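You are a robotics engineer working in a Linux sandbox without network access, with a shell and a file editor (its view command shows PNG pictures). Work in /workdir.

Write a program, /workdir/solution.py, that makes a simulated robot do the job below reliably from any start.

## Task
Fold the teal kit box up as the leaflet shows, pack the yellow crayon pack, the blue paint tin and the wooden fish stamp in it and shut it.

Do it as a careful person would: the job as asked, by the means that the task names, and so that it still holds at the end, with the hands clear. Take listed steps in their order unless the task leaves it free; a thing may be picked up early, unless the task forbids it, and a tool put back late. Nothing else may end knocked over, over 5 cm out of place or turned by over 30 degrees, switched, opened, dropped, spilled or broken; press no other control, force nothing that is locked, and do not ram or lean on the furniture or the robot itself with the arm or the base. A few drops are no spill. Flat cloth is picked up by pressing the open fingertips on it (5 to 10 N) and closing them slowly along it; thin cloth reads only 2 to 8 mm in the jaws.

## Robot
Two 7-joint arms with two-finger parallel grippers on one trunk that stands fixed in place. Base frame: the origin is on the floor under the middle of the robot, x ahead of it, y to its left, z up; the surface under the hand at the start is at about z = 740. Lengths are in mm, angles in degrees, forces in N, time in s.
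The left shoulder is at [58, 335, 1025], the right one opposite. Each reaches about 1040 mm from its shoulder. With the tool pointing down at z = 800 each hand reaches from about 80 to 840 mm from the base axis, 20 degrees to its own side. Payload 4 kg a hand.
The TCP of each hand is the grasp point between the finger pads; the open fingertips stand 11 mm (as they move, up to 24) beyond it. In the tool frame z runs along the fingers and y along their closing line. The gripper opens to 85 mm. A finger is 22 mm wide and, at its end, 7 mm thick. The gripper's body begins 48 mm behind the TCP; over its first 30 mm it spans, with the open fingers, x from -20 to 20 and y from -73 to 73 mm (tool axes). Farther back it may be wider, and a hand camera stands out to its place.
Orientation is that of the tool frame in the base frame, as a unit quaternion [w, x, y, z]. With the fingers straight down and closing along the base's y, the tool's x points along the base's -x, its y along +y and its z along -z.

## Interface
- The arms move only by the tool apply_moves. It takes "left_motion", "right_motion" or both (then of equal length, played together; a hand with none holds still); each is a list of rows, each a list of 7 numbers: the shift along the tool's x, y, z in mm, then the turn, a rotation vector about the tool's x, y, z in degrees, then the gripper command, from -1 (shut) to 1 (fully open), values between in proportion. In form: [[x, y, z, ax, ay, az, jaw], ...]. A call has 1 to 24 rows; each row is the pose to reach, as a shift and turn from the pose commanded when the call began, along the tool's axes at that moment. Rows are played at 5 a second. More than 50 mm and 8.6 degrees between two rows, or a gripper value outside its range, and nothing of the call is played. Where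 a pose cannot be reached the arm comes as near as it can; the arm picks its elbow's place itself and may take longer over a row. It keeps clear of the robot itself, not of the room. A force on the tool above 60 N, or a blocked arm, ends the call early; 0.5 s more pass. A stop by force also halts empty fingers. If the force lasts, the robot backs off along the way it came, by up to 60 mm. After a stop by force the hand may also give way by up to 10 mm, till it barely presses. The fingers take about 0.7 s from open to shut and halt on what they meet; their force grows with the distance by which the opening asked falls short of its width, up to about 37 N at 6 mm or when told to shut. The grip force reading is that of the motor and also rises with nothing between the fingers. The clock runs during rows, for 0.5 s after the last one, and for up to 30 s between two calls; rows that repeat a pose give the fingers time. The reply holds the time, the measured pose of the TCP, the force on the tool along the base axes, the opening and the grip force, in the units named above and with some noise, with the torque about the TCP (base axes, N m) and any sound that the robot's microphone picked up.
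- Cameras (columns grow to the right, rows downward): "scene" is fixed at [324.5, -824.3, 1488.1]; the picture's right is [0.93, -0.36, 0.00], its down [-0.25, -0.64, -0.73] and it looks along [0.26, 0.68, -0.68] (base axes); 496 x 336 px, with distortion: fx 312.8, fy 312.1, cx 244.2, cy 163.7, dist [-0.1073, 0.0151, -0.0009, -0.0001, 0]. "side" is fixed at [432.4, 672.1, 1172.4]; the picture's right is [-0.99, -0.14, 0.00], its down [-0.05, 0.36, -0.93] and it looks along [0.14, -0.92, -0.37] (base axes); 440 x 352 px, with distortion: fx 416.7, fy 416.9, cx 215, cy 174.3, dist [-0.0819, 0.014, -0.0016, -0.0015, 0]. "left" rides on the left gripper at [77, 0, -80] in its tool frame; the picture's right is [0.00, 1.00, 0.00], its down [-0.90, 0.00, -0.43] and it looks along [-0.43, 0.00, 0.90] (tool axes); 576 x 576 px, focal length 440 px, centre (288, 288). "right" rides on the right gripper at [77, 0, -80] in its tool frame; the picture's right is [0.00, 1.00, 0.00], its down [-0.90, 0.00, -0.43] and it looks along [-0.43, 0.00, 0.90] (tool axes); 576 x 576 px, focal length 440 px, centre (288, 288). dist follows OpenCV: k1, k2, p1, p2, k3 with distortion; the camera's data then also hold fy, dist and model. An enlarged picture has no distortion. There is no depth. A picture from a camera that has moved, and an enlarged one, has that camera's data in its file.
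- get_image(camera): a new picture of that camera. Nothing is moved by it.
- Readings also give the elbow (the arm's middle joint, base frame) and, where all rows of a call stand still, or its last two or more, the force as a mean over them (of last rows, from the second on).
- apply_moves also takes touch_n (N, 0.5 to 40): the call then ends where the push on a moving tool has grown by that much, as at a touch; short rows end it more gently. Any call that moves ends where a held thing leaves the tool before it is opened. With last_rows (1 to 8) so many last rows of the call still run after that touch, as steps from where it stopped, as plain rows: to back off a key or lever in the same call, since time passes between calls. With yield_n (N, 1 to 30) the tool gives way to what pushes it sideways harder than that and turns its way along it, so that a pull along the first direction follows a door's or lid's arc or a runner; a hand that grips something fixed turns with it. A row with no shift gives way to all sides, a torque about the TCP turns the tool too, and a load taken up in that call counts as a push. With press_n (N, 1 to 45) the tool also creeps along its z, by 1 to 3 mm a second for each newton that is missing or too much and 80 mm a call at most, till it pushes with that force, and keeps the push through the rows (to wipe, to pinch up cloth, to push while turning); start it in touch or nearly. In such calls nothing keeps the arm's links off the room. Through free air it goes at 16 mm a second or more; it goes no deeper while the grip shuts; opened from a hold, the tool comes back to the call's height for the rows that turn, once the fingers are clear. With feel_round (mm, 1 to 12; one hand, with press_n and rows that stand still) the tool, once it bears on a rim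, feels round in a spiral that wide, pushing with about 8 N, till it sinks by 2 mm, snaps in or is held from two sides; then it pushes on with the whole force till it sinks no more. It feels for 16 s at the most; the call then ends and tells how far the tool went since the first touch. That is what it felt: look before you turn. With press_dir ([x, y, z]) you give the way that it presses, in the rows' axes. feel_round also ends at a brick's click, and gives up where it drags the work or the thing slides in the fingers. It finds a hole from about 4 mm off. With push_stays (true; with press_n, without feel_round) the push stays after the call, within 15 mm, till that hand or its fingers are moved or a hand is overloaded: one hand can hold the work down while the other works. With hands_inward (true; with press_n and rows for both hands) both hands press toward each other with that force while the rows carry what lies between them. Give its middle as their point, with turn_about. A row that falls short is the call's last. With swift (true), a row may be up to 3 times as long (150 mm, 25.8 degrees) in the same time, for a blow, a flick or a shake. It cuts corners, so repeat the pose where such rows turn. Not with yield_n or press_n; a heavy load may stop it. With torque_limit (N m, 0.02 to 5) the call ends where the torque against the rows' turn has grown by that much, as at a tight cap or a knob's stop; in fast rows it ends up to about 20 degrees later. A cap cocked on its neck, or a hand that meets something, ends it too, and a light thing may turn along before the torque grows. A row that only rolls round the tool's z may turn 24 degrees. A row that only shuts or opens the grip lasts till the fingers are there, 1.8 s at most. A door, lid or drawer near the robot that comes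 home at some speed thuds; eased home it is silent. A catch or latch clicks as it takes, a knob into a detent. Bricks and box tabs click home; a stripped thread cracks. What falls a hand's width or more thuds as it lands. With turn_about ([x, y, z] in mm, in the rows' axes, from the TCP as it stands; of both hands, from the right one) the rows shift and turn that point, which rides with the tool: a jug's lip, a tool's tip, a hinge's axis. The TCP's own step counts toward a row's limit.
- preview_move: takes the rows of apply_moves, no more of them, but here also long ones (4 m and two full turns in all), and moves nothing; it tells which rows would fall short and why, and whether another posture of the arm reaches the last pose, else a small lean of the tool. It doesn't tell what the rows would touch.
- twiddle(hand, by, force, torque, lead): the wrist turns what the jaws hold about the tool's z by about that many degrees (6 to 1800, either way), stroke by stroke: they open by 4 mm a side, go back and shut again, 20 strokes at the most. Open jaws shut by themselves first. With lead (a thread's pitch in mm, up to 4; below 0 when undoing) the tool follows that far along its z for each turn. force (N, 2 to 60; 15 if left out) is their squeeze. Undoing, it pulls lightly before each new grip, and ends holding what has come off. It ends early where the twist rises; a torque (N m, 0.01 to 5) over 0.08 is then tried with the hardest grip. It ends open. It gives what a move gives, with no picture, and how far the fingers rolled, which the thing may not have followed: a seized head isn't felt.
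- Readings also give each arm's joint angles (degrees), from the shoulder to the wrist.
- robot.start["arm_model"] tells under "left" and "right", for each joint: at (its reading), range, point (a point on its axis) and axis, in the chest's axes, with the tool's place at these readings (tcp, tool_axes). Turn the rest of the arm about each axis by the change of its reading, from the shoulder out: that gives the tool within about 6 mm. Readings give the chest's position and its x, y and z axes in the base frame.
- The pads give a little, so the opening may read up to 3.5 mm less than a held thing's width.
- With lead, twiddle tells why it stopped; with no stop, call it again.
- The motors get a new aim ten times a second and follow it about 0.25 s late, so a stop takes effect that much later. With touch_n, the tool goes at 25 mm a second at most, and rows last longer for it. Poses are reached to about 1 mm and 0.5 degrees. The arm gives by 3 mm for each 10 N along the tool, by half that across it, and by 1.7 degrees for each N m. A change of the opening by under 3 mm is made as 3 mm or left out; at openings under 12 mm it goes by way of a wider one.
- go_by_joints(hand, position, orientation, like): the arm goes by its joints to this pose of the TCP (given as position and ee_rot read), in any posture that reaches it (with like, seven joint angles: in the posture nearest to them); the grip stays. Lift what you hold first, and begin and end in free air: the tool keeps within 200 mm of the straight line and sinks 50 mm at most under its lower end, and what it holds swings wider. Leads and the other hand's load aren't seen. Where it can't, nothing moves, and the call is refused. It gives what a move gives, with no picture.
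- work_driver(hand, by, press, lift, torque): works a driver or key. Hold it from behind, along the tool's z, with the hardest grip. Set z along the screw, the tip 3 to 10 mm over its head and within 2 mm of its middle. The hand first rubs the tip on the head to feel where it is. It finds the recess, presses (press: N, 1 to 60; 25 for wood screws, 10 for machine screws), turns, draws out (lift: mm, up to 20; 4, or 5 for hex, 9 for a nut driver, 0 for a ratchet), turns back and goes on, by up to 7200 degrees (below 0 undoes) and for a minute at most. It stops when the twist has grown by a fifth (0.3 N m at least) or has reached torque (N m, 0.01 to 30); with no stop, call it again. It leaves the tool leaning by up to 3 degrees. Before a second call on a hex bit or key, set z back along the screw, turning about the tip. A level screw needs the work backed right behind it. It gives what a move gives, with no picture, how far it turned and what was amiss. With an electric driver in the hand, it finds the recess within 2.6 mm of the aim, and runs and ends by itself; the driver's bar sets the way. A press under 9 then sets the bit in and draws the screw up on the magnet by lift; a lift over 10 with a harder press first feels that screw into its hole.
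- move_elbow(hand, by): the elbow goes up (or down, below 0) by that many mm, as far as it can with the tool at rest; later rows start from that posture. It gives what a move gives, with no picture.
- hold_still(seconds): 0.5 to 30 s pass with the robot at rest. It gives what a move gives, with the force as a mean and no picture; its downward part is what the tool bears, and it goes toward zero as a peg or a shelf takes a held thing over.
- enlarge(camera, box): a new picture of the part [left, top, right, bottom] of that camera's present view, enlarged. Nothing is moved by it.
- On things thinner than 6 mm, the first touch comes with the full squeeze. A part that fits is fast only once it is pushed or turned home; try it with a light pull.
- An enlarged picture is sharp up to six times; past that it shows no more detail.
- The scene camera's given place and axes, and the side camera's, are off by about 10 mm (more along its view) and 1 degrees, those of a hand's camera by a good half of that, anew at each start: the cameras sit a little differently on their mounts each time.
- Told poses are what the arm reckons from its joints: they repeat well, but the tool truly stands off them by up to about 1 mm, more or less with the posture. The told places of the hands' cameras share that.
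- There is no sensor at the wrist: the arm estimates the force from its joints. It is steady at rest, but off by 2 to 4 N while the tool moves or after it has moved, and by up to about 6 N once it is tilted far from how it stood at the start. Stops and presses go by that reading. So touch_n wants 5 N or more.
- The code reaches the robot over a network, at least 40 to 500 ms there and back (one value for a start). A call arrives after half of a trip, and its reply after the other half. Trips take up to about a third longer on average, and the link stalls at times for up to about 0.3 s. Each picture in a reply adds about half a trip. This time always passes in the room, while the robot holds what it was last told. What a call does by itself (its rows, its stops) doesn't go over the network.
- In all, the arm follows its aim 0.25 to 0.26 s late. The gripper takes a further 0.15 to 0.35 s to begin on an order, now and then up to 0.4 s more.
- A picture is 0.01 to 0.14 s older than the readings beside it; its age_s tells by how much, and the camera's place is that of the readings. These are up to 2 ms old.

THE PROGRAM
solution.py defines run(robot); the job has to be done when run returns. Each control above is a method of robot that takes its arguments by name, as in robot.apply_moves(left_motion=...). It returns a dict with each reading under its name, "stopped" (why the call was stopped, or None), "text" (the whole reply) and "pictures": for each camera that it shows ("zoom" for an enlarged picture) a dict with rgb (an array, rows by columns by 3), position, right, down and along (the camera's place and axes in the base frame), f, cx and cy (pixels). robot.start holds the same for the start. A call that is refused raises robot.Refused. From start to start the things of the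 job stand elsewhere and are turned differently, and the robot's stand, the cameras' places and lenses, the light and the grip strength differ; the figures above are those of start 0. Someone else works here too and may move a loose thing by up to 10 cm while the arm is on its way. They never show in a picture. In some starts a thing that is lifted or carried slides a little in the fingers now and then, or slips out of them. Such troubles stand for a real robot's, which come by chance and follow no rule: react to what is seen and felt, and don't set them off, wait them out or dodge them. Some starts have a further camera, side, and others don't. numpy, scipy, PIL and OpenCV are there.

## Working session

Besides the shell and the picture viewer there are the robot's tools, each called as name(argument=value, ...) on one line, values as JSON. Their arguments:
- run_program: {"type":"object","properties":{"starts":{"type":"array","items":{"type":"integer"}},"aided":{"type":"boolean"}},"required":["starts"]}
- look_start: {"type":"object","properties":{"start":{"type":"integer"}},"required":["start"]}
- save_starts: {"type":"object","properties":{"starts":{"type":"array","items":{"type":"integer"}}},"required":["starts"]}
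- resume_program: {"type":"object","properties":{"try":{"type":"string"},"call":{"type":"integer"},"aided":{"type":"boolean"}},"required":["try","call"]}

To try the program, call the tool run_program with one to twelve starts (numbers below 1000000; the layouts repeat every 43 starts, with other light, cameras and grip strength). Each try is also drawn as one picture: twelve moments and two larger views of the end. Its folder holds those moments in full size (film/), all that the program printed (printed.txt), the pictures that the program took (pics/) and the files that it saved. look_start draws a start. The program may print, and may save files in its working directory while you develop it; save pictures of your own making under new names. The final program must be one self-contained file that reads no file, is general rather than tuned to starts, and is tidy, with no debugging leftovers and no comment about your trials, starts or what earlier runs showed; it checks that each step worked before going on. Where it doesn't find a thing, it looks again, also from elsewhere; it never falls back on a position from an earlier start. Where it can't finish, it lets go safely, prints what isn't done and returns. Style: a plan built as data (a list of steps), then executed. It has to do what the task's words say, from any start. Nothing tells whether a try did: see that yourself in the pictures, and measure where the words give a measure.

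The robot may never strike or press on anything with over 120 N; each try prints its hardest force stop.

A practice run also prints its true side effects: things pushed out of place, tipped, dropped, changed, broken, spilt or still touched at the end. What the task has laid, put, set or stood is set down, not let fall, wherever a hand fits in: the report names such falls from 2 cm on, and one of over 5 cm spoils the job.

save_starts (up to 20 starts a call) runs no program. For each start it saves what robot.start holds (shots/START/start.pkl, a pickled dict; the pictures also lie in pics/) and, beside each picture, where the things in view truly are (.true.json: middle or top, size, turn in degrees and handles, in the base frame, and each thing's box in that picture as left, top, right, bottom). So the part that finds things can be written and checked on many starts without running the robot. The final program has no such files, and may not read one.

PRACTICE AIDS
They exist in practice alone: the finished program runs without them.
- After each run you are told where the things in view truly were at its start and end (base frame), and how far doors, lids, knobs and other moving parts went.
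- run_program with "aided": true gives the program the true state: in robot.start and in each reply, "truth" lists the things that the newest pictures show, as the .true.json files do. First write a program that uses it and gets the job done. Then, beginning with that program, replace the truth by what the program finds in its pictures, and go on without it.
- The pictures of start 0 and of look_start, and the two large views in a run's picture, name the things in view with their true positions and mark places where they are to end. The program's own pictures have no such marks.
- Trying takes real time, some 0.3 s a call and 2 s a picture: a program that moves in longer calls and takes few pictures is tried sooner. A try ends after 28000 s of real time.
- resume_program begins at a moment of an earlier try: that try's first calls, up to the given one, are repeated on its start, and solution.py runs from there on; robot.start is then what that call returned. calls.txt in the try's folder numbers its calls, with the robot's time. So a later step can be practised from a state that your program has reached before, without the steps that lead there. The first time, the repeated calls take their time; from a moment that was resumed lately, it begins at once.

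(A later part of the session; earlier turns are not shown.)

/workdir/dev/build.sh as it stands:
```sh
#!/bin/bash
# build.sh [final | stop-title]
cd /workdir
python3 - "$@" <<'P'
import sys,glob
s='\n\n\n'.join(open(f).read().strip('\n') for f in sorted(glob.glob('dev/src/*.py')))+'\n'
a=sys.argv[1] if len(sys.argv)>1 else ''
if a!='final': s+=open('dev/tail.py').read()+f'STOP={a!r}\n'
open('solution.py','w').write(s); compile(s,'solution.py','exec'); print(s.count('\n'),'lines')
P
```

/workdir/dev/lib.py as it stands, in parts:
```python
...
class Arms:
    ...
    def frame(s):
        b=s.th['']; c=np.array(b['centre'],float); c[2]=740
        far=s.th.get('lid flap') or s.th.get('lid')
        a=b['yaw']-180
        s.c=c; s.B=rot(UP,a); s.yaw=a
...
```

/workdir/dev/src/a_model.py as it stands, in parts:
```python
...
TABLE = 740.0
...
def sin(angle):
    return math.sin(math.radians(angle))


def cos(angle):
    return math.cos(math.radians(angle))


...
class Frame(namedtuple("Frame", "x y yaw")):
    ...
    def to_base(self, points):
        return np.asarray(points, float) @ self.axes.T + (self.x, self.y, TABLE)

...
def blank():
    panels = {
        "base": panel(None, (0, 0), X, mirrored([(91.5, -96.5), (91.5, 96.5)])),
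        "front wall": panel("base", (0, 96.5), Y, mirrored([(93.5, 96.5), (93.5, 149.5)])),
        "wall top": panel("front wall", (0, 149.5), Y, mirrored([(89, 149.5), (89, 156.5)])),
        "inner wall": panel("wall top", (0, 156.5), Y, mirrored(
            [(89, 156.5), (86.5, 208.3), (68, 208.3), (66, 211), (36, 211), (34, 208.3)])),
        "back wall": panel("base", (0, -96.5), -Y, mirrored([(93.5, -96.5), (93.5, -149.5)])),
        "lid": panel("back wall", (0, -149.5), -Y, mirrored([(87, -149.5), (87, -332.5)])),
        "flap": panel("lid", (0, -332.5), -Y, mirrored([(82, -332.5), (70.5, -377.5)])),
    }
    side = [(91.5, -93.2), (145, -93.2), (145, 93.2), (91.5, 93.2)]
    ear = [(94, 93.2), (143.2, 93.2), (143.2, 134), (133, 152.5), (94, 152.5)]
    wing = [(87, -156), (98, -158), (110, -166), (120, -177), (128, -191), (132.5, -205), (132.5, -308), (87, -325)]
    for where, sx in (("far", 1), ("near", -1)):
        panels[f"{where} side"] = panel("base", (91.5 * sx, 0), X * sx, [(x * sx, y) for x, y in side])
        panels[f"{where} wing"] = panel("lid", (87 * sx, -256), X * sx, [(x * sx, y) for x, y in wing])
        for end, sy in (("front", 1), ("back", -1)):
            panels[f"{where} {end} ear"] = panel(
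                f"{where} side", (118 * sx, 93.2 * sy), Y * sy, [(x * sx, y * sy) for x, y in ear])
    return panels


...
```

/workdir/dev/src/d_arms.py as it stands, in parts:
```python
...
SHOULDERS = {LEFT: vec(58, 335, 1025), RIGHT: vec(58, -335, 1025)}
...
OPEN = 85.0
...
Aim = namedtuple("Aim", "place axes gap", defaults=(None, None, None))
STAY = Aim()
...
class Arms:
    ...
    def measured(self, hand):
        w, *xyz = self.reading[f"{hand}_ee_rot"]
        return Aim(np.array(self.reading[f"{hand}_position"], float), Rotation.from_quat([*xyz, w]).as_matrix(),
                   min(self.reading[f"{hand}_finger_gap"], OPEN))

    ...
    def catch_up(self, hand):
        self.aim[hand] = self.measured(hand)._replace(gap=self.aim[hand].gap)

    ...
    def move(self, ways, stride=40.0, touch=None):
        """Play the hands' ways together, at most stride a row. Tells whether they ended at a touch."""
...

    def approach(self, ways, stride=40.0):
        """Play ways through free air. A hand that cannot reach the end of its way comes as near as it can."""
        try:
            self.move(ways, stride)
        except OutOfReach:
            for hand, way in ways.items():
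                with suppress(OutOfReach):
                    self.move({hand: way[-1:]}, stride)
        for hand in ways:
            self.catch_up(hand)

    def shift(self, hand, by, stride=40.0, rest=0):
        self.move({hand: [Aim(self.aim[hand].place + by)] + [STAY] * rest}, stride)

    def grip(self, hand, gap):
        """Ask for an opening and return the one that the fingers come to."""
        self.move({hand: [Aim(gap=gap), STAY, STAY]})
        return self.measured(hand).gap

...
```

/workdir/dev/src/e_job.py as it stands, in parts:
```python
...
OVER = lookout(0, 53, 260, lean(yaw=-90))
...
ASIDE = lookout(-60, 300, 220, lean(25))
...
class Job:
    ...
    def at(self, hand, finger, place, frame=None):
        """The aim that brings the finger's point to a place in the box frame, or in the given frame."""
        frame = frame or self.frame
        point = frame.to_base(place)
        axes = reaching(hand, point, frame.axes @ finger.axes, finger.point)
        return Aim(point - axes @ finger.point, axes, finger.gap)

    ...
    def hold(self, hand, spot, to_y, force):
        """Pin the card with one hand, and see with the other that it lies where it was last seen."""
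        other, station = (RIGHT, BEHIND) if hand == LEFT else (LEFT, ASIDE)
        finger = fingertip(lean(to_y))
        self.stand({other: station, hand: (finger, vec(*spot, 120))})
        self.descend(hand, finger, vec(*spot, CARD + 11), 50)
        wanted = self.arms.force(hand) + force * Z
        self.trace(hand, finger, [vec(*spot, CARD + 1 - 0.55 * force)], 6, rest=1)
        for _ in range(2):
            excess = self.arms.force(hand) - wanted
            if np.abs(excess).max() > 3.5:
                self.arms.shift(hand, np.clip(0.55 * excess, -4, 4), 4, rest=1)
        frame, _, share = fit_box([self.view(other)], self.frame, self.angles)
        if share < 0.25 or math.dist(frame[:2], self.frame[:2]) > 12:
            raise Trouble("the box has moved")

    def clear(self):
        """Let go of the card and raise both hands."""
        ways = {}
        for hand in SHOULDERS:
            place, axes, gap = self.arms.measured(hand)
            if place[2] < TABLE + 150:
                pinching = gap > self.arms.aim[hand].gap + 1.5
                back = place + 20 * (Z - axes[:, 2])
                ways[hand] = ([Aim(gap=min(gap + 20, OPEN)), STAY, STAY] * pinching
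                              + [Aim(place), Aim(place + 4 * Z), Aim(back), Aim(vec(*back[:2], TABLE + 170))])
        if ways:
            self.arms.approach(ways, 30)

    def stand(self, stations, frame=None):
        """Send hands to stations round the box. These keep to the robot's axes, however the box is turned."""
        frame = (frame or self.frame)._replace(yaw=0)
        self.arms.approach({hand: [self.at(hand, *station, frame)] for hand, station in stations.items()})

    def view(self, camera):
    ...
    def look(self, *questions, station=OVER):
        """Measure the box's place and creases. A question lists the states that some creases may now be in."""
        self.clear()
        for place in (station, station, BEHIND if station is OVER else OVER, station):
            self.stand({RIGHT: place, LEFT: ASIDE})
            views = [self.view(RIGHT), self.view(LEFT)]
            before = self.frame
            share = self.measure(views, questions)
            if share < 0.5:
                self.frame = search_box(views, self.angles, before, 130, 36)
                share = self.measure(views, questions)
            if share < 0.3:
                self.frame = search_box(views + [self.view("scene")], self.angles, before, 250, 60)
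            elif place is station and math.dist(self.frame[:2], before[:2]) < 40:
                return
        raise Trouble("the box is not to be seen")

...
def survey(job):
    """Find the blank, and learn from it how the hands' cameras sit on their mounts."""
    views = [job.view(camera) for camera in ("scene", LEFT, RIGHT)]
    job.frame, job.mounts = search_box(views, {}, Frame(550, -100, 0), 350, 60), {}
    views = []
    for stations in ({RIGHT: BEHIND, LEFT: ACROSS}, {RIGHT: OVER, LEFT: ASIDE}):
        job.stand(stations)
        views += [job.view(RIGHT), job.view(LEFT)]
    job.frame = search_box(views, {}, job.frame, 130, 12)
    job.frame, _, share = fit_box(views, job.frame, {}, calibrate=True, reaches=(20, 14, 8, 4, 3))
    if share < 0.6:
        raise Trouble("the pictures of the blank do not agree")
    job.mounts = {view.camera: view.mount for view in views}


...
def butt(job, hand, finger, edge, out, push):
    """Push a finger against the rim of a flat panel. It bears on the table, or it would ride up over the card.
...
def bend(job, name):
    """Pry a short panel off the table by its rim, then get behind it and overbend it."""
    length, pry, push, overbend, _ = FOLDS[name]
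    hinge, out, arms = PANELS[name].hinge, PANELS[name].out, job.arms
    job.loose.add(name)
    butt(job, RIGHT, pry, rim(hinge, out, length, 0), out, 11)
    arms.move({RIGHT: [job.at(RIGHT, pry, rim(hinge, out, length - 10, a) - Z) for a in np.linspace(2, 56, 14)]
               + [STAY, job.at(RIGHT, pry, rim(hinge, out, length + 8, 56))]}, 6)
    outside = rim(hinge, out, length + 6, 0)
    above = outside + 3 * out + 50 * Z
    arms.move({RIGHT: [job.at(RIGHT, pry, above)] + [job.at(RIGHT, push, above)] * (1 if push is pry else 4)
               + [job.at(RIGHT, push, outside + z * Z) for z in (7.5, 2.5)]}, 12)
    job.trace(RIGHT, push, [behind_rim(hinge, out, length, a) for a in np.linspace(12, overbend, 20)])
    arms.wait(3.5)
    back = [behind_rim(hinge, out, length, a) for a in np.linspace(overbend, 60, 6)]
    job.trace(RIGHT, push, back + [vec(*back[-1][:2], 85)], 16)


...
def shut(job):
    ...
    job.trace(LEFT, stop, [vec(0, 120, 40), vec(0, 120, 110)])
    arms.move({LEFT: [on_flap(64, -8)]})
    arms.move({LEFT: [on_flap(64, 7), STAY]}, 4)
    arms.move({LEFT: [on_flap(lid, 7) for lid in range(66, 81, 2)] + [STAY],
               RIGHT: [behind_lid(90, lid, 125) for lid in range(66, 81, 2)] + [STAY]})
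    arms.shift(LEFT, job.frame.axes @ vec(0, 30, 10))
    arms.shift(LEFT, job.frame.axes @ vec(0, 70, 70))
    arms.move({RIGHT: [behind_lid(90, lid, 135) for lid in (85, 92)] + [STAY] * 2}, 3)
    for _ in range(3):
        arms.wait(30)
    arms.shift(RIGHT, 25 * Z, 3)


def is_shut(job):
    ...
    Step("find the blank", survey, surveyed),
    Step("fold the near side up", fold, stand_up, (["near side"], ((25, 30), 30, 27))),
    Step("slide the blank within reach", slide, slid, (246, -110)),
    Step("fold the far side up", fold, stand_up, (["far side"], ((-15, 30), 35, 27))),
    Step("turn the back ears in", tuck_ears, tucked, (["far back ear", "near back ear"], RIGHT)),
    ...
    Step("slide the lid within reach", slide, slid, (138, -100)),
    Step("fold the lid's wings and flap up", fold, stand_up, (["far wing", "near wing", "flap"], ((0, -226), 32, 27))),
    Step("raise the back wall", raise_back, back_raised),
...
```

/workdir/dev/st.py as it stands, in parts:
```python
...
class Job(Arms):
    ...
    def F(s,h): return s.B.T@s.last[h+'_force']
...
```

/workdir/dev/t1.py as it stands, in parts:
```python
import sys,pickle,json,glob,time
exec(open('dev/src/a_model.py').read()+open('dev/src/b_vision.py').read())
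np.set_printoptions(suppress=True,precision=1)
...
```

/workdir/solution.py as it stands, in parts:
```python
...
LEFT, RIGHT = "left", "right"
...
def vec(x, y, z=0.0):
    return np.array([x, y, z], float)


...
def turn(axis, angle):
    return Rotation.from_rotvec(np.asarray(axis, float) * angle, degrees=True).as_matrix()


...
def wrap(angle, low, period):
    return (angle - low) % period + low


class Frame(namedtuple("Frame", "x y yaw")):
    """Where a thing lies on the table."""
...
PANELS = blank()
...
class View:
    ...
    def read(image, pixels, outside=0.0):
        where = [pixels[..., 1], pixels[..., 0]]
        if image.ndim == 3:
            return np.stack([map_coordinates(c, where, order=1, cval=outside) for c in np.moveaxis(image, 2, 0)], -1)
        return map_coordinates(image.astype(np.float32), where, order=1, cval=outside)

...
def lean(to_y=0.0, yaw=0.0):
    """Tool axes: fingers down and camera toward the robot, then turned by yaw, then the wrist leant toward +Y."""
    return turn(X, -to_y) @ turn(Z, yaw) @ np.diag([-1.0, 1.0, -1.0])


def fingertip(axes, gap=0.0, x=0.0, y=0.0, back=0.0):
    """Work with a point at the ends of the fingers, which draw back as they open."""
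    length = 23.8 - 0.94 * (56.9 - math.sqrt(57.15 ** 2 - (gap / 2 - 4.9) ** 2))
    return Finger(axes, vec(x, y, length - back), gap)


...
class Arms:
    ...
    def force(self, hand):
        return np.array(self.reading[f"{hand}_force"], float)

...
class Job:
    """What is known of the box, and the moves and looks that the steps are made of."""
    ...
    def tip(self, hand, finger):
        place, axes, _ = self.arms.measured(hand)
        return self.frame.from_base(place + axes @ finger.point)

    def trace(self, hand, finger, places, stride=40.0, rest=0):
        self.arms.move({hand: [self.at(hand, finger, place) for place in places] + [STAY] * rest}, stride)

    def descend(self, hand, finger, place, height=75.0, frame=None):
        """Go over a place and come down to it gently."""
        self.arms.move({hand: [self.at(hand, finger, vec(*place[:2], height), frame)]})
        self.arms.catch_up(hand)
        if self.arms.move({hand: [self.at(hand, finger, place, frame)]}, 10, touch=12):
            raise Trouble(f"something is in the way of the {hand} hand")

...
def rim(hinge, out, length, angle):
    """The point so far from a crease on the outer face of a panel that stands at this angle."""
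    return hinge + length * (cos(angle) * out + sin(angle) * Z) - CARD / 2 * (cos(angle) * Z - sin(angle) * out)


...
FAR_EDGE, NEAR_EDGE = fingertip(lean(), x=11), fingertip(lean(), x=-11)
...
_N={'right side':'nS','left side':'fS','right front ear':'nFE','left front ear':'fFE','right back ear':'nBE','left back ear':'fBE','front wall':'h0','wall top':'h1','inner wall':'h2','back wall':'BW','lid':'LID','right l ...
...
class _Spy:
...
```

```bash
cd /workdir; cat > dev/expbuild.sh <<'E'
#!/bin/bash
cd /workdir; dev/build.sh "" >/dev/null; cat dev/expbase.py "$1" >> solution.py; python3 -c "compile(open('solution.py').read(),'s','exec')"
E
chmod +x dev/expbuild.sh; cat > dev/expbase.py <<'E'

def setup(robot, cams=('scene',)):
    global _spy
    _spy=_Spy(robot); job=Job(_spy); _spy.job=job; _spy.fit=''
    for c in cams: _spy.get_image(camera=c)
    truth(job); return job
def truth(job):
    b=_spy.th['']; job.frame=Frame(b['centre'][0]+0.0,b['centre'][1]+0.0,wrap(b['yaw'],-90,180))
def ang(n): return _spy.th[{v:k for k,v in _N.items()}[n]]['now']
def FF(job,h): return job.arms.force(h)@job.frame.axes
E
cat > dev/x1.py <<'E'
def run(robot):
    job=setup(robot); arms=job.arms
    arms.aim[LEFT]=arms.aim[LEFT]._replace(gap=0)
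    hinge,out,length=PANELS['near side'].hinge,-X,53.5
    def trial(name,finger,push=11,bear=-3.5,fine=True):
        truth(job)
        start=vec(*(rim(hinge,out,length,0)+6*out)[:2],bear)
        job.descend(RIGHT,finger,vec(*start[:2],7),30)
        job.trace(RIGHT,finger,[start,start,start-(6+push)*out],4,rest=1)
        log=[]
        for z in ((bear,-1,0.5,2,3.5,5,8,12) if fine else (bear,12)):
            job.trace(RIGHT,finger,[vec(*(start-(6+push)*out)[:2],z)],3,rest=1)
            t=job.tip(RIGHT,finger); F=FF(job,RIGHT)
            log.append(f"({t[0]:.1f},{t[2]:.1f} F{F[0]:.0f},{F[2]:.0f} a{ang('nS'):.1f})")
        print(name,*log)
        job.trace(RIGHT,finger,[vec(start[0],0,12),vec(start[0],0,30)],6)
    def tilted(a,yaw=0): return turn(Y,a)@lean(yaw=yaw)
    trial('base',NEAR_EDGE)
    trial('base2',NEAR_EDGE,fine=False)
    trial('wrist to box 5',fingertip(tilted(5),x=-11))
    trial('wrist away 3',fingertip(tilted(-3),x=-11))
    trial('yaw 20',fingertip(lean(yaw=20),x=-11,y=-7))
    trial('pad',fingertip(tilted(-10,-90),30,y=-15))
    trial('back of finger',fingertip(tilted(0,-90),0,y=7))
E
dev/expbuild.sh dev/x1.py; grep -n "^1[5-7]\b\|call 1[5-7]" runs/045_start20/calls.txt | head -4 | cut -c1-150
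```

```text
15:15 22.2 s apply_moves
16:16 22.4 s get_image
17:17 25.8 s apply_moves
```

resume_program(try="045_start20", call=16, aided=true)

```text
start 20: the program ran to its end; ended at 129 s after 79 calls; force stops 0; side effects: kitbox is still touched; picture: runs/046_start20/film.png
truly, at the start (base frame, mm): teal kit box middle [644.0, -91.0, 741.0], turned -180.0 degrees; yellow crayon pack middle [729.0, 226.0, 757.0], turned -90.0 degrees; teal kit box inside top [644.0, -93.0, 743.0], turned -180.0 degrees; blue paint tin middle [644.0, 226.0, 757.0], turned -90.0 degrees; wooden fish stamp middle [561.0, 226.0, 758.0], turned -90.0 degrees; teal kit box right back ear middle [526.0, -213.0, 741.0], turned to 0.0 degrees (shut 90.0, open 0.0); teal kit box right side middle [526.0, -91.0, 741.0], turned to 0.0 degrees (shut 90.0, open 0.0); teal kit box back wall middle [644.0, -214.0, 741.0], turned to -0.0 degrees (shut 90.0, open 0.0); teal kit box right lid wing middle [536.0, -336.0, 741.0], turned to 0.0 degrees (shut 90.0, open 0.0); goods board middle [644.0, 226.0, 744.0], turned -90.0 degrees; teal kit box lid middle [644.0, -332.0, 741.0], turned to 0.0 degrees (shut 90.0, open 0.0); teal kit box right front ear middle [526.0, 32.0, 741.0], turned to -0.0 degrees (shut 90.0, open 0.0); teal kit box inner wall middle [644.0, 92.0, 741.0], turned to -0.0 degrees (shut 90.0, open 0.0); teal kit box wall top middle [644.0, 62.0, 741.0], turned to -0.0 degrees (shut 90.0, open 0.0); teal kit box front wall middle [644.0, 32.0, 741.0], turned to -0.0 degrees (shut 90.0, open 0.0); teal kit box left back ear middle [762.0, -213.0, 741.0], turned to 0.0 degrees (shut 90.0, open 0.0)
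truly, at the end (base frame, mm): teal kit box middle [653.0, -91.0, 741.0], turned -178.0 degrees; yellow crayon pack middle [729.0, 226.0, 757.0], turned -90.0 degrees; teal kit box inside top [653.0, -93.0, 743.0], turned -178.0 degrees; blue paint tin middle [644.0, 226.0, 757.0], turned -90.0 degrees; wooden fish stamp middle [561.0, 226.0, 758.0], turned -90.0 degrees; teal kit box right side middle [534.0, -94.0, 741.0], turned to 0.0 degrees (shut 90.0, open 0.0); teal kit box front wall middle [649.0, 32.0, 742.0], turned to 0.4 degrees (shut 90.0, open 0.0); teal kit box left side middle [771.0, -88.0, 742.0], turned to 0.1 degrees (shut 90.0, open 0.0); teal kit box wall top middle [648.0, 62.0, 742.0], turned to -0.0 degrees (shut 90.0, open 0.0); teal kit box left front ear middle [767.0, 34.0, 742.0], turned to 0.0 degrees (shut 90.0, open 0.0); teal kit box right front ear middle [531.0, 28.0, 742.0], turned to 0.0 degrees (shut 90.0, open 0.0); teal kit box right back ear middle [538.0, -217.0, 742.0], turned to 0.1 degrees (shut 90.0, open 0.0); teal kit box inner wall middle [648.0, 91.0, 742.0], turned to -0.0 degrees (shut 90.0, open 0.0); teal kit box back wall middle [656.0, -214.0, 741.0], turned to 0.0 degrees (shut 90.0, open 0.0); teal kit box left back ear middle [774.0, -210.0, 742.0], turned to 0.2 degrees (shut 90.0, open 0.0); teal kit box right lid wing middle [551.0, -339.0, 742.0], turned to -0.0 degrees (shut 90.0, open 0.0)
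truly, parts that move: teal kit box right back ear turns from 90 (shut) to 0 (open) degrees: 0 at the start, 0 to 0.1 on the way, 0.1 at the end; teal kit box right side turns from 90 (shut) to 0 (open) degrees: 0 at the start, 0 to 9.4 on the way, 0 at the end; teal kit box back wall turns from 90 (shut) to 0 (open) degrees: -0 at the start, -0 to 0.1 on the way, 0 at the end; teal kit box right lid wing turns from 90 (shut) to 0 (open) degrees: 0 at the start, 0 to 0 on the way, -0 at the end; teal kit box lid turns from 90 (shut) to 0 (open) degrees: 0 at the start, 0 to 0 on the way, 0 at the end; teal kit box right front ear turns from 90 (shut) to 0 (open) degrees: -0 at the start, -0 to -0 on the way, 0 at the end; teal kit box inner wall turns from 90 (shut) to 0 (open) degrees: -0 at the start, -0 to -0 on the way, -0 at the end; teal kit box wall top turns from 90 (shut) to 0 (open) degrees: -0 at the start, -0 to -0 on the way, -0 at the end
base (-143.9,0.3 F-15,14 a-0.0) (-143.6,0.3 F-14,10 a0.0) (-142.8,0.1 F-13,7 a0.0) (-142.5,0.1 F-11,5 a0.1) (-141.7,0.8 F-10,1 a0.7) (-141.3,1.4 F-10,0 a1.6) (-141.3,4.9 F-7,-2 a5.0) (-140.9,8.0 F-6,-2 a8.7)
base2 (-144.3,0.2 F-17,15 a0.2) (-142.1,7.8 F-6,-1 a8.7)
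wrist to box 5 (-143.8,0.0 F-14,15 a0.2) (-143.8,0.1 F-13,9 a0.2) (-143.7,0.1 F-12,7 a0.2) (-143.4,0.1 F-11,3 a0.2) (-141.9,0.4 F-9,1 a0.3) (-142.1,1.5 F-9,-2 a1.7) (-141.8,4.3 F-9,-2 a4.4) (-141.2,7.6 F-10,-2 a8.2)
wrist away 3 (-143.7,0.8 F-16,16 a-0.0) (-143.6,0.8 F-15,12 a-0.0) (-143.6,0.8 F-14,8 a-0.0) (-143.5,0.8 F-13,6 a0.0) (-143.4,0.9 F-12,2 a0.0) (-143.4,1.5 F-10,-0 a0.8) (-142.9,4.4 F-9,0 a3.8) (-142.2,8.1 F-10,-0 a7.9)
yaw 20 (-142.7,0.3 F-14,12 a0.1) (-142.7,0.3 F-12,8 a0.1) (-142.6,0.2 F-11,4 a0.1) (-142.6,0.3 F-10,3 a0.1) (-142.5,1.0 F-10,-0 a1.0) (-142.4,1.9 F-9,-1 a2.0) (-142.0,4.9 F-8,-1 a5.2) (-141.7,8.8 F-6,-2 a9.4)
pad (-142.3,1.0 F-14,14 a-0.0) (-142.4,1.0 F-12,9 a0.0) (-142.3,1.0 F-13,8 a0.0) (-142.3,1.1 F-12,4 a0.1) (-142.4,1.1 F-10,2 a0.1) (-142.4,2.6 F-11,0 a1.3) (-142.4,4.8 F-10,-0 a3.8) (-142.0,8.7 F-8,-2 a8.1)
back of finger (-141.9,0.3 F-12,12 a-0.0) (-141.9,0.3 F-10,6 a0.0) (-141.9,0.3 F-10,4 a0.0) (-141.7,0.3 F-9,1 a0.1) (-141.7,0.9 F-8,-0 a0.8) (-141.6,2.3 F-8,-1 a2.3) (-141.3,4.7 F-8,0 a5.0) (-140.8,8.4 F-6,-2 a9.1)
```

```bash
cd /workdir; cat > dev/x1.py <<'E'
def run(robot):
    job=setup(robot); arms=job.arms
    arms.aim[LEFT]=arms.aim[LEFT]._replace(gap=0)
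    arms.shift(LEFT,-3.5*Z,4,rest=1)
    hinge,out,length=PANELS['near side'].hinge,-X,53.5
    hf=fingertip(lean(30))
    def trial(name,finger,push,top=30):
        truth(job); h0=job.tip(LEFT,hf)
        start=vec(*(rim(hinge,out,length,0)+6*out)[:2],-3.5)
        job.descend(RIGHT,finger,vec(*start[:2],7),30)
        job.trace(RIGHT,finger,[start,start,start-(6+push)*out],4,rest=1)
        log=[f"a0={ang('nS'):.1f}"]
        for a0,a1 in ((0,4),(4,12),(12,21),(21,top)):
            job.trace(RIGHT,finger,[rim(hinge,out,length-push,a)-Z for a in np.linspace(a0,a1,3)[1:]],6,rest=1)
            t=job.tip(RIGHT,finger); F=FF(job,RIGHT); a=ang('nS'); s=(job.tip(LEFT,hf)-h0)[0]
            d=t-hinge-s*X; n=cos(a)*Z-sin(a)*out; u=cos(a)*out+sin(a)*Z
            log.append(f"(a{a:.1f} n{d@n:.1f} r{d@u:.1f} Fr{F@u:.0f} Fn{-F@n:.0f} s{s:.1f} H{FF(job,LEFT)[[0,2]]})")
        print(name,push,*log)
        job.trace(RIGHT,finger,[rim(hinge,out,length+8,top),vec(start[0],0,30)],6)
    def tilted(a,yaw=0): return turn(Y,a)@lean(yaw=yaw)
    for push in (8,11,15,19):
        trial('base',NEAR_EDGE,push)
    for push in (6,9,13):
        trial('pad',fingertip(tilted(-10,-90),30,y=-15),push)
E
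dev/expbuild.sh dev/x1.py
```

```text
(no output)
```

resume_program(try="045_start20", call=16, aided=true)

```text
start 20: the program ran to its end; ended at 108 s after 58 calls; force stops 0; side effects: kitbox is still touched; picture: runs/047_start20/film.png
truly, at the start (base frame, mm): teal kit box middle [644.0, -91.0, 741.0], turned -180.0 degrees; yellow crayon pack middle [729.0, 226.0, 757.0], turned -90.0 degrees; teal kit box inside top [644.0, -93.0, 743.0], turned -180.0 degrees; blue paint tin middle [644.0, 226.0, 757.0], turned -90.0 degrees; wooden fish stamp middle [561.0, 226.0, 758.0], turned -90.0 degrees; teal kit box right back ear middle [526.0, -213.0, 741.0], turned to 0.0 degrees (shut 90.0, open 0.0); teal kit box right side middle [526.0, -91.0, 741.0], turned to 0.0 degrees (shut 90.0, open 0.0); teal kit box back wall middle [644.0, -214.0, 741.0], turned to -0.0 degrees (shut 90.0, open 0.0); teal kit box right lid wing middle [536.0, -336.0, 741.0], turned to 0.0 degrees (shut 90.0, open 0.0); goods board middle [644.0, 226.0, 744.0], turned -90.0 degrees; teal kit box lid middle [644.0, -332.0, 741.0], turned to 0.0 degrees (shut 90.0, open 0.0); teal kit box right front ear middle [526.0, 32.0, 741.0], turned to -0.0 degrees (shut 90.0, open 0.0); teal kit box inner wall middle [644.0, 92.0, 741.0], turned to -0.0 degrees (shut 90.0, open 0.0); teal kit box wall top middle [644.0, 62.0, 741.0], turned to -0.0 degrees (shut 90.0, open 0.0); teal kit box front wall middle [644.0, 32.0, 741.0], turned to -0.0 degrees (shut 90.0, open 0.0); teal kit box left back ear middle [762.0, -213.0, 741.0], turned to 0.0 degrees (shut 90.0, open 0.0)
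truly, at the end (base frame, mm): teal kit box middle [663.0, -91.0, 741.0], turned -177.0 degrees; yellow crayon pack middle [729.0, 226.0, 757.0], turned -90.0 degrees; teal kit box inside top [663.0, -92.0, 743.0], turned -177.0 degrees; blue paint tin middle [644.0, 226.0, 757.0], turned -90.0 degrees; wooden fish stamp middle [561.0, 226.0, 758.0], turned -90.0 degrees; teal kit box right side middle [545.0, -97.0, 743.0], turned to 3.0 degrees (shut 90.0, open 0.0); teal kit box front wall middle [657.0, 32.0, 742.0], turned to 0.4 degrees (shut 90.0, open 0.0); teal kit box left side middle [781.0, -85.0, 742.0], turned to 0.2 degrees (shut 90.0, open 0.0); teal kit box wall top middle [655.0, 62.0, 742.0], turned to -0.0 degrees (shut 90.0, open 0.0); teal kit box left front ear middle [775.0, 37.0, 742.0], turned to 0.2 degrees (shut 90.0, open 0.0); teal kit box right back ear middle [551.0, -219.0, 743.0], turned to 0.3 degrees (shut 90.0, open 0.0); teal kit box right front ear middle [539.0, 26.0, 743.0], turned to 0.1 degrees (shut 90.0, open 0.0); teal kit box inner wall middle [654.0, 92.0, 742.0], turned to -0.0 degrees (shut 90.0, open 0.0); teal kit box back wall middle [669.0, -214.0, 741.0], turned to 0.0 degrees (shut 90.0, open 0.0); teal kit box left back ear middle [787.0, -207.0, 742.0], turned to 0.3 degrees (shut 90.0, open 0.0); teal kit box right lid wing middle [567.0, -341.0, 742.0], turned to 0.0 degrees (shut 90.0, open 0.0)
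truly, parts that move: teal kit box right back ear turns from 90 (shut) to 0 (open) degrees: 0 at the start, 0 to 0.3 on the way, 0.3 at the end; teal kit box right side turns from 90 (shut) to 0 (open) degrees: 0 at the start, 0 to 17.5 on the way, 3 at the end; teal kit box back wall turns from 90 (shut) to 0 (open) degrees: -0 at the start, -0 to 0.2 on the way, 0 at the end; teal kit box right lid wing turns from 90 (shut) to 0 (open) degrees: 0 at the start, 0 to 0 on the way, 0 at the end; teal kit box lid turns from 90 (shut) to 0 (open) degrees: 0 at the start, 0 to 0 on the way, 0 at the end; teal kit box right front ear turns from 90 (shut) to 0 (open) degrees: -0 at the start, -0 to 0.2 on the way, 0.1 at the end; teal kit box inner wall turns from 90 (shut) to 0 (open) degrees: -0 at the start, -0 to -0 on the way, -0 at the end; teal kit box wall top turns from 90 (shut) to 0 (open) degrees: -0 at the start, -0 to -0 on the way, -0 at the end
base 8 a0=-0.0 (a0.1 n-1.5 r52.8 Fr11 Fn-2 s0.2 H[-4.6 28.9]) (a5.0 n-1.4 r52.8 Fr9 Fn2 s1.0 H[-4.1 28.7]) (a11.7 n-0.9 r52.7 Fr9 Fn4 s1.5 H[-3.3 27.9]) (a0.0 n20.4 r41.2 Fr-1 Fn-1 s1.5 H[-3.5 27.9])
base 11 a0=-0.0 (a0.1 n-1.3 r52.3 Fr13 Fn-3 s0.7 H[-2.4 27. ]) (a4.2 n-1.1 r52.0 Fr8 Fn0 s2.3 H[-3.4 26.5]) (a11.1 n-1.1 r51.5 Fr9 Fn3 s2.4 H[-2.9 26.8]) (a0.0 n17.9 r40.0 Fr-1 Fn-1 s2.6 H[-1.9 26.3])
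base 15 a0=-0.0 (a0.0 n-1.3 r53.0 Fr18 Fn-8 s1.1 H[ 0.3 25.3]) (a2.2 n-1.2 r50.5 Fr13 Fn1 s2.2 H[ 3.5 25.8]) (a8.3 n-0.8 r50.0 Fr13 Fn3 s2.2 H[ 3.7 25.6]) (a14.1 n-0.5 r50.0 Fr12 Fn6 s2.4 H[ 3.9 25.6])
base 19 a0=-0.0 (a0.0 n-1.2 r50.7 Fr21 Fn-7 s1.9 H[ 4.9 25.8]) (a2.0 n-1.0 r47.5 Fr15 Fn0 s2.5 H[ 4.4 25.6]) (a7.1 n-0.6 r47.4 Fr16 Fn3 s2.6 H[ 4.3 25.5]) (a13.0 n0.0 r47.3 Fr15 Fn5 s2.6 H[ 4.4 25.4])
pad 6 a0=0.0 (a0.1 n-0.3 r52.2 Fr6 Fn-2 s-0.3 H[ 3.7 25.7]) (a5.5 n-0.2 r52.0 Fr5 Fn1 s-0.3 H[ 3.7 26. ]) (a0.3 n14.1 r44.6 Fr-1 Fn-0 s-0.3 H[ 3.2 26.1]) (a0.3 n21.2 r41.4 Fr-0 Fn-0 s-0.4 H[ 3.4 25.9])
pad 9 a0=0.1 (a0.2 n-0.5 r51.0 Fr9 Fn-6 s-0.2 H[ 3.4 25.7]) (a4.2 n-0.1 r50.9 Fr8 Fn0 s-0.2 H[ 3.5 25.7]) (a10.6 n-0.1 r50.8 Fr10 Fn4 s-0.2 H[ 3.5 25.8]) (a17.5 n0.4 r50.7 Fr10 Fn5 s-0.2 H[ 3.4 25.8])
pad 13 a0=1.5 (a1.6 n-1.8 r50.7 Fr14 Fn-7 s-0.1 H[ 3.5 25.5]) (a4.3 n-1.4 r50.6 Fr13 Fn1 s-0.1 H[ 3.6 26. ]) (a11.0 n-1.3 r50.2 Fr14 Fn3 s0.1 H[ 3.6 25.6]) (a16.3 n-1.1 r50.0 Fr15 Fn5 s0.2 H[ 4.  25.6])
```

```bash
cd /workdir/dev/src; cat > ../sub.py <<'E'
def sub(f,a,b,n=1):
    f='/workdir/dev/src/'+f
    s=open(f).read(); assert s.count(a)>=1,(f,a); assert n==0 or s.count(a)==n,(f,a,s.count(a)); open(f,'w').write(s.replace(a,b))
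E
cd ..; python3 - <<'E'
from sub import sub
sub('d_arms.py','''    def approach(self, ways, stride=40.0):
        """Play ways through free air. A hand that cannot reach the end of its way comes as near as it can."""
        try:
            self.move(ways, stride)
        except OutOfReach:
            for hand, way in ways.items():
                with suppress(OutOfReach):
                    self.move({hand: way[-1:]}, stride)
        for hand in ways:
            self.catch_up(hand)
''','''    def approach(self, hand, way, stride=40.0):
        """Play a way through free air, as far as the arm can."""
        with suppress(OutOfReach):
            self.move({hand: way}, stride)
        self.catch_up(hand)
''')
sub('e_job.py','''        ways = {}
        for hand in SHOULDERS:
            place, axes, gap = self.arms.measured(hand)
            if place[2] < TABLE + 150:
                pinching = gap > self.arms.aim[hand].gap + 1.5
                back = place + 20 * (Z - axes[:, 2])
                ways[hand] = ([Aim(gap=min(gap + 20, OPEN)), STAY, STAY] * pinching
                              + [Aim(place), Aim(place + 4 * Z), Aim(back), Aim(vec(*back[:2], TABLE + 170))])
        if ways:
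            self.arms.approach(ways, 30)
''','''        for hand in SHOULDERS:
            place, axes, gap = self.arms.measured(hand)
            if gap > self.arms.aim[hand].gap + 1.5:
                self.arms.grip(hand, min(gap + 20, OPEN))
            if place[2] < TABLE + 150:
                back = place + 20 * (Z - axes[:, 2])
                way = [place, place + 4 * Z, back, vec(*back[:2], TABLE + 170)]
                self.arms.approach(hand, [Aim(point) for point in way], 30)
''')
sub('e_job.py','''        """Send hands to stations round the box. These keep to the robot's axes, however the box is turned."""
        frame = (frame or self.frame)._replace(yaw=0)
        self.arms.approach({hand: [self.at(hand, *station, frame)] for hand, station in stations.items()})
''','''        """Send hands to stations round the box, one after the other. Stations keep to the robot's axes."""
        frame = (frame or self.frame)._replace(yaw=0)
        for hand, station in stations.items():
            self.arms.approach(hand, [self.at(hand, *station, frame)])
''')
sub('e_job.py','self.stand({RIGHT: place, LEFT: ASIDE})','self.stand({LEFT: ASIDE, RIGHT: place})')
sub('e_job.py','{RIGHT: OVER, LEFT: ASIDE}):','{LEFT: ASIDE, RIGHT: OVER}):')
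sub('e_job.py','''        for _ in range(2):
            excess = self.arms.force(hand) - wanted
            if np.abs(excess).max() > 3.5:
                self.arms.shift(hand, np.clip(0.55 * excess, -4, 4), 4, rest=1)
''','''        for _ in range(3):
            excess = self.arms.force(hand) - wanted
            if np.abs(excess).max() > 3:
                self.arms.shift(hand, np.clip(0.6 * excess, -6, 6), 6, rest=1)
''')
sub('e_job.py','''    butt(job, RIGHT, pry, rim(hinge, out, length, 0), out, 11)
    arms.move({RIGHT: [job.at(RIGHT, pry, rim(hinge, out, length - 10, a) - Z) for a in np.linspace(2, 56, 14)]
               + [STAY, job.at(RIGHT, pry, rim(hinge, out, length + 8, 56))]}, 6)
''','''    butt(job, RIGHT, pry, rim(hinge, out, length, 0), out, 12)
    job.trace(RIGHT, pry, [rim(hinge, out, length - push_in, 0) + Z for push_in in (13, 16)], 4, rest=1)
    slipped = np.clip(length - (job.tip(RIGHT, pry) - hinge) @ out, -3, 7)
    job.frame = Frame(*job.frame.to_base(-slipped * out)[:2], job.frame.yaw)
    job.trace(RIGHT, pry, [rim(hinge, out, length - np.interp(a, (35, 56), (16 - slipped, 8)), a) - Z
                           for a in np.linspace(5, 56, 14)] + [rim(hinge, out, length + 8, 56)], 6)
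''')
sub('e_job.py','((25, 30), 30, 27)','((25, 22), 30, 37)')
sub('e_job.py','((-15, 30), 35, 27)','((-15, 24), 33, 37)')
sub('e_job.py','((0, -226), 32, 27)','((0, -230), 32, 37)')
sub('a_model.py','(87 * sx, -256)','(87 * sx, -252)')
E
cd /workdir; dev/build.sh ""
```

```text
1173 lines
```

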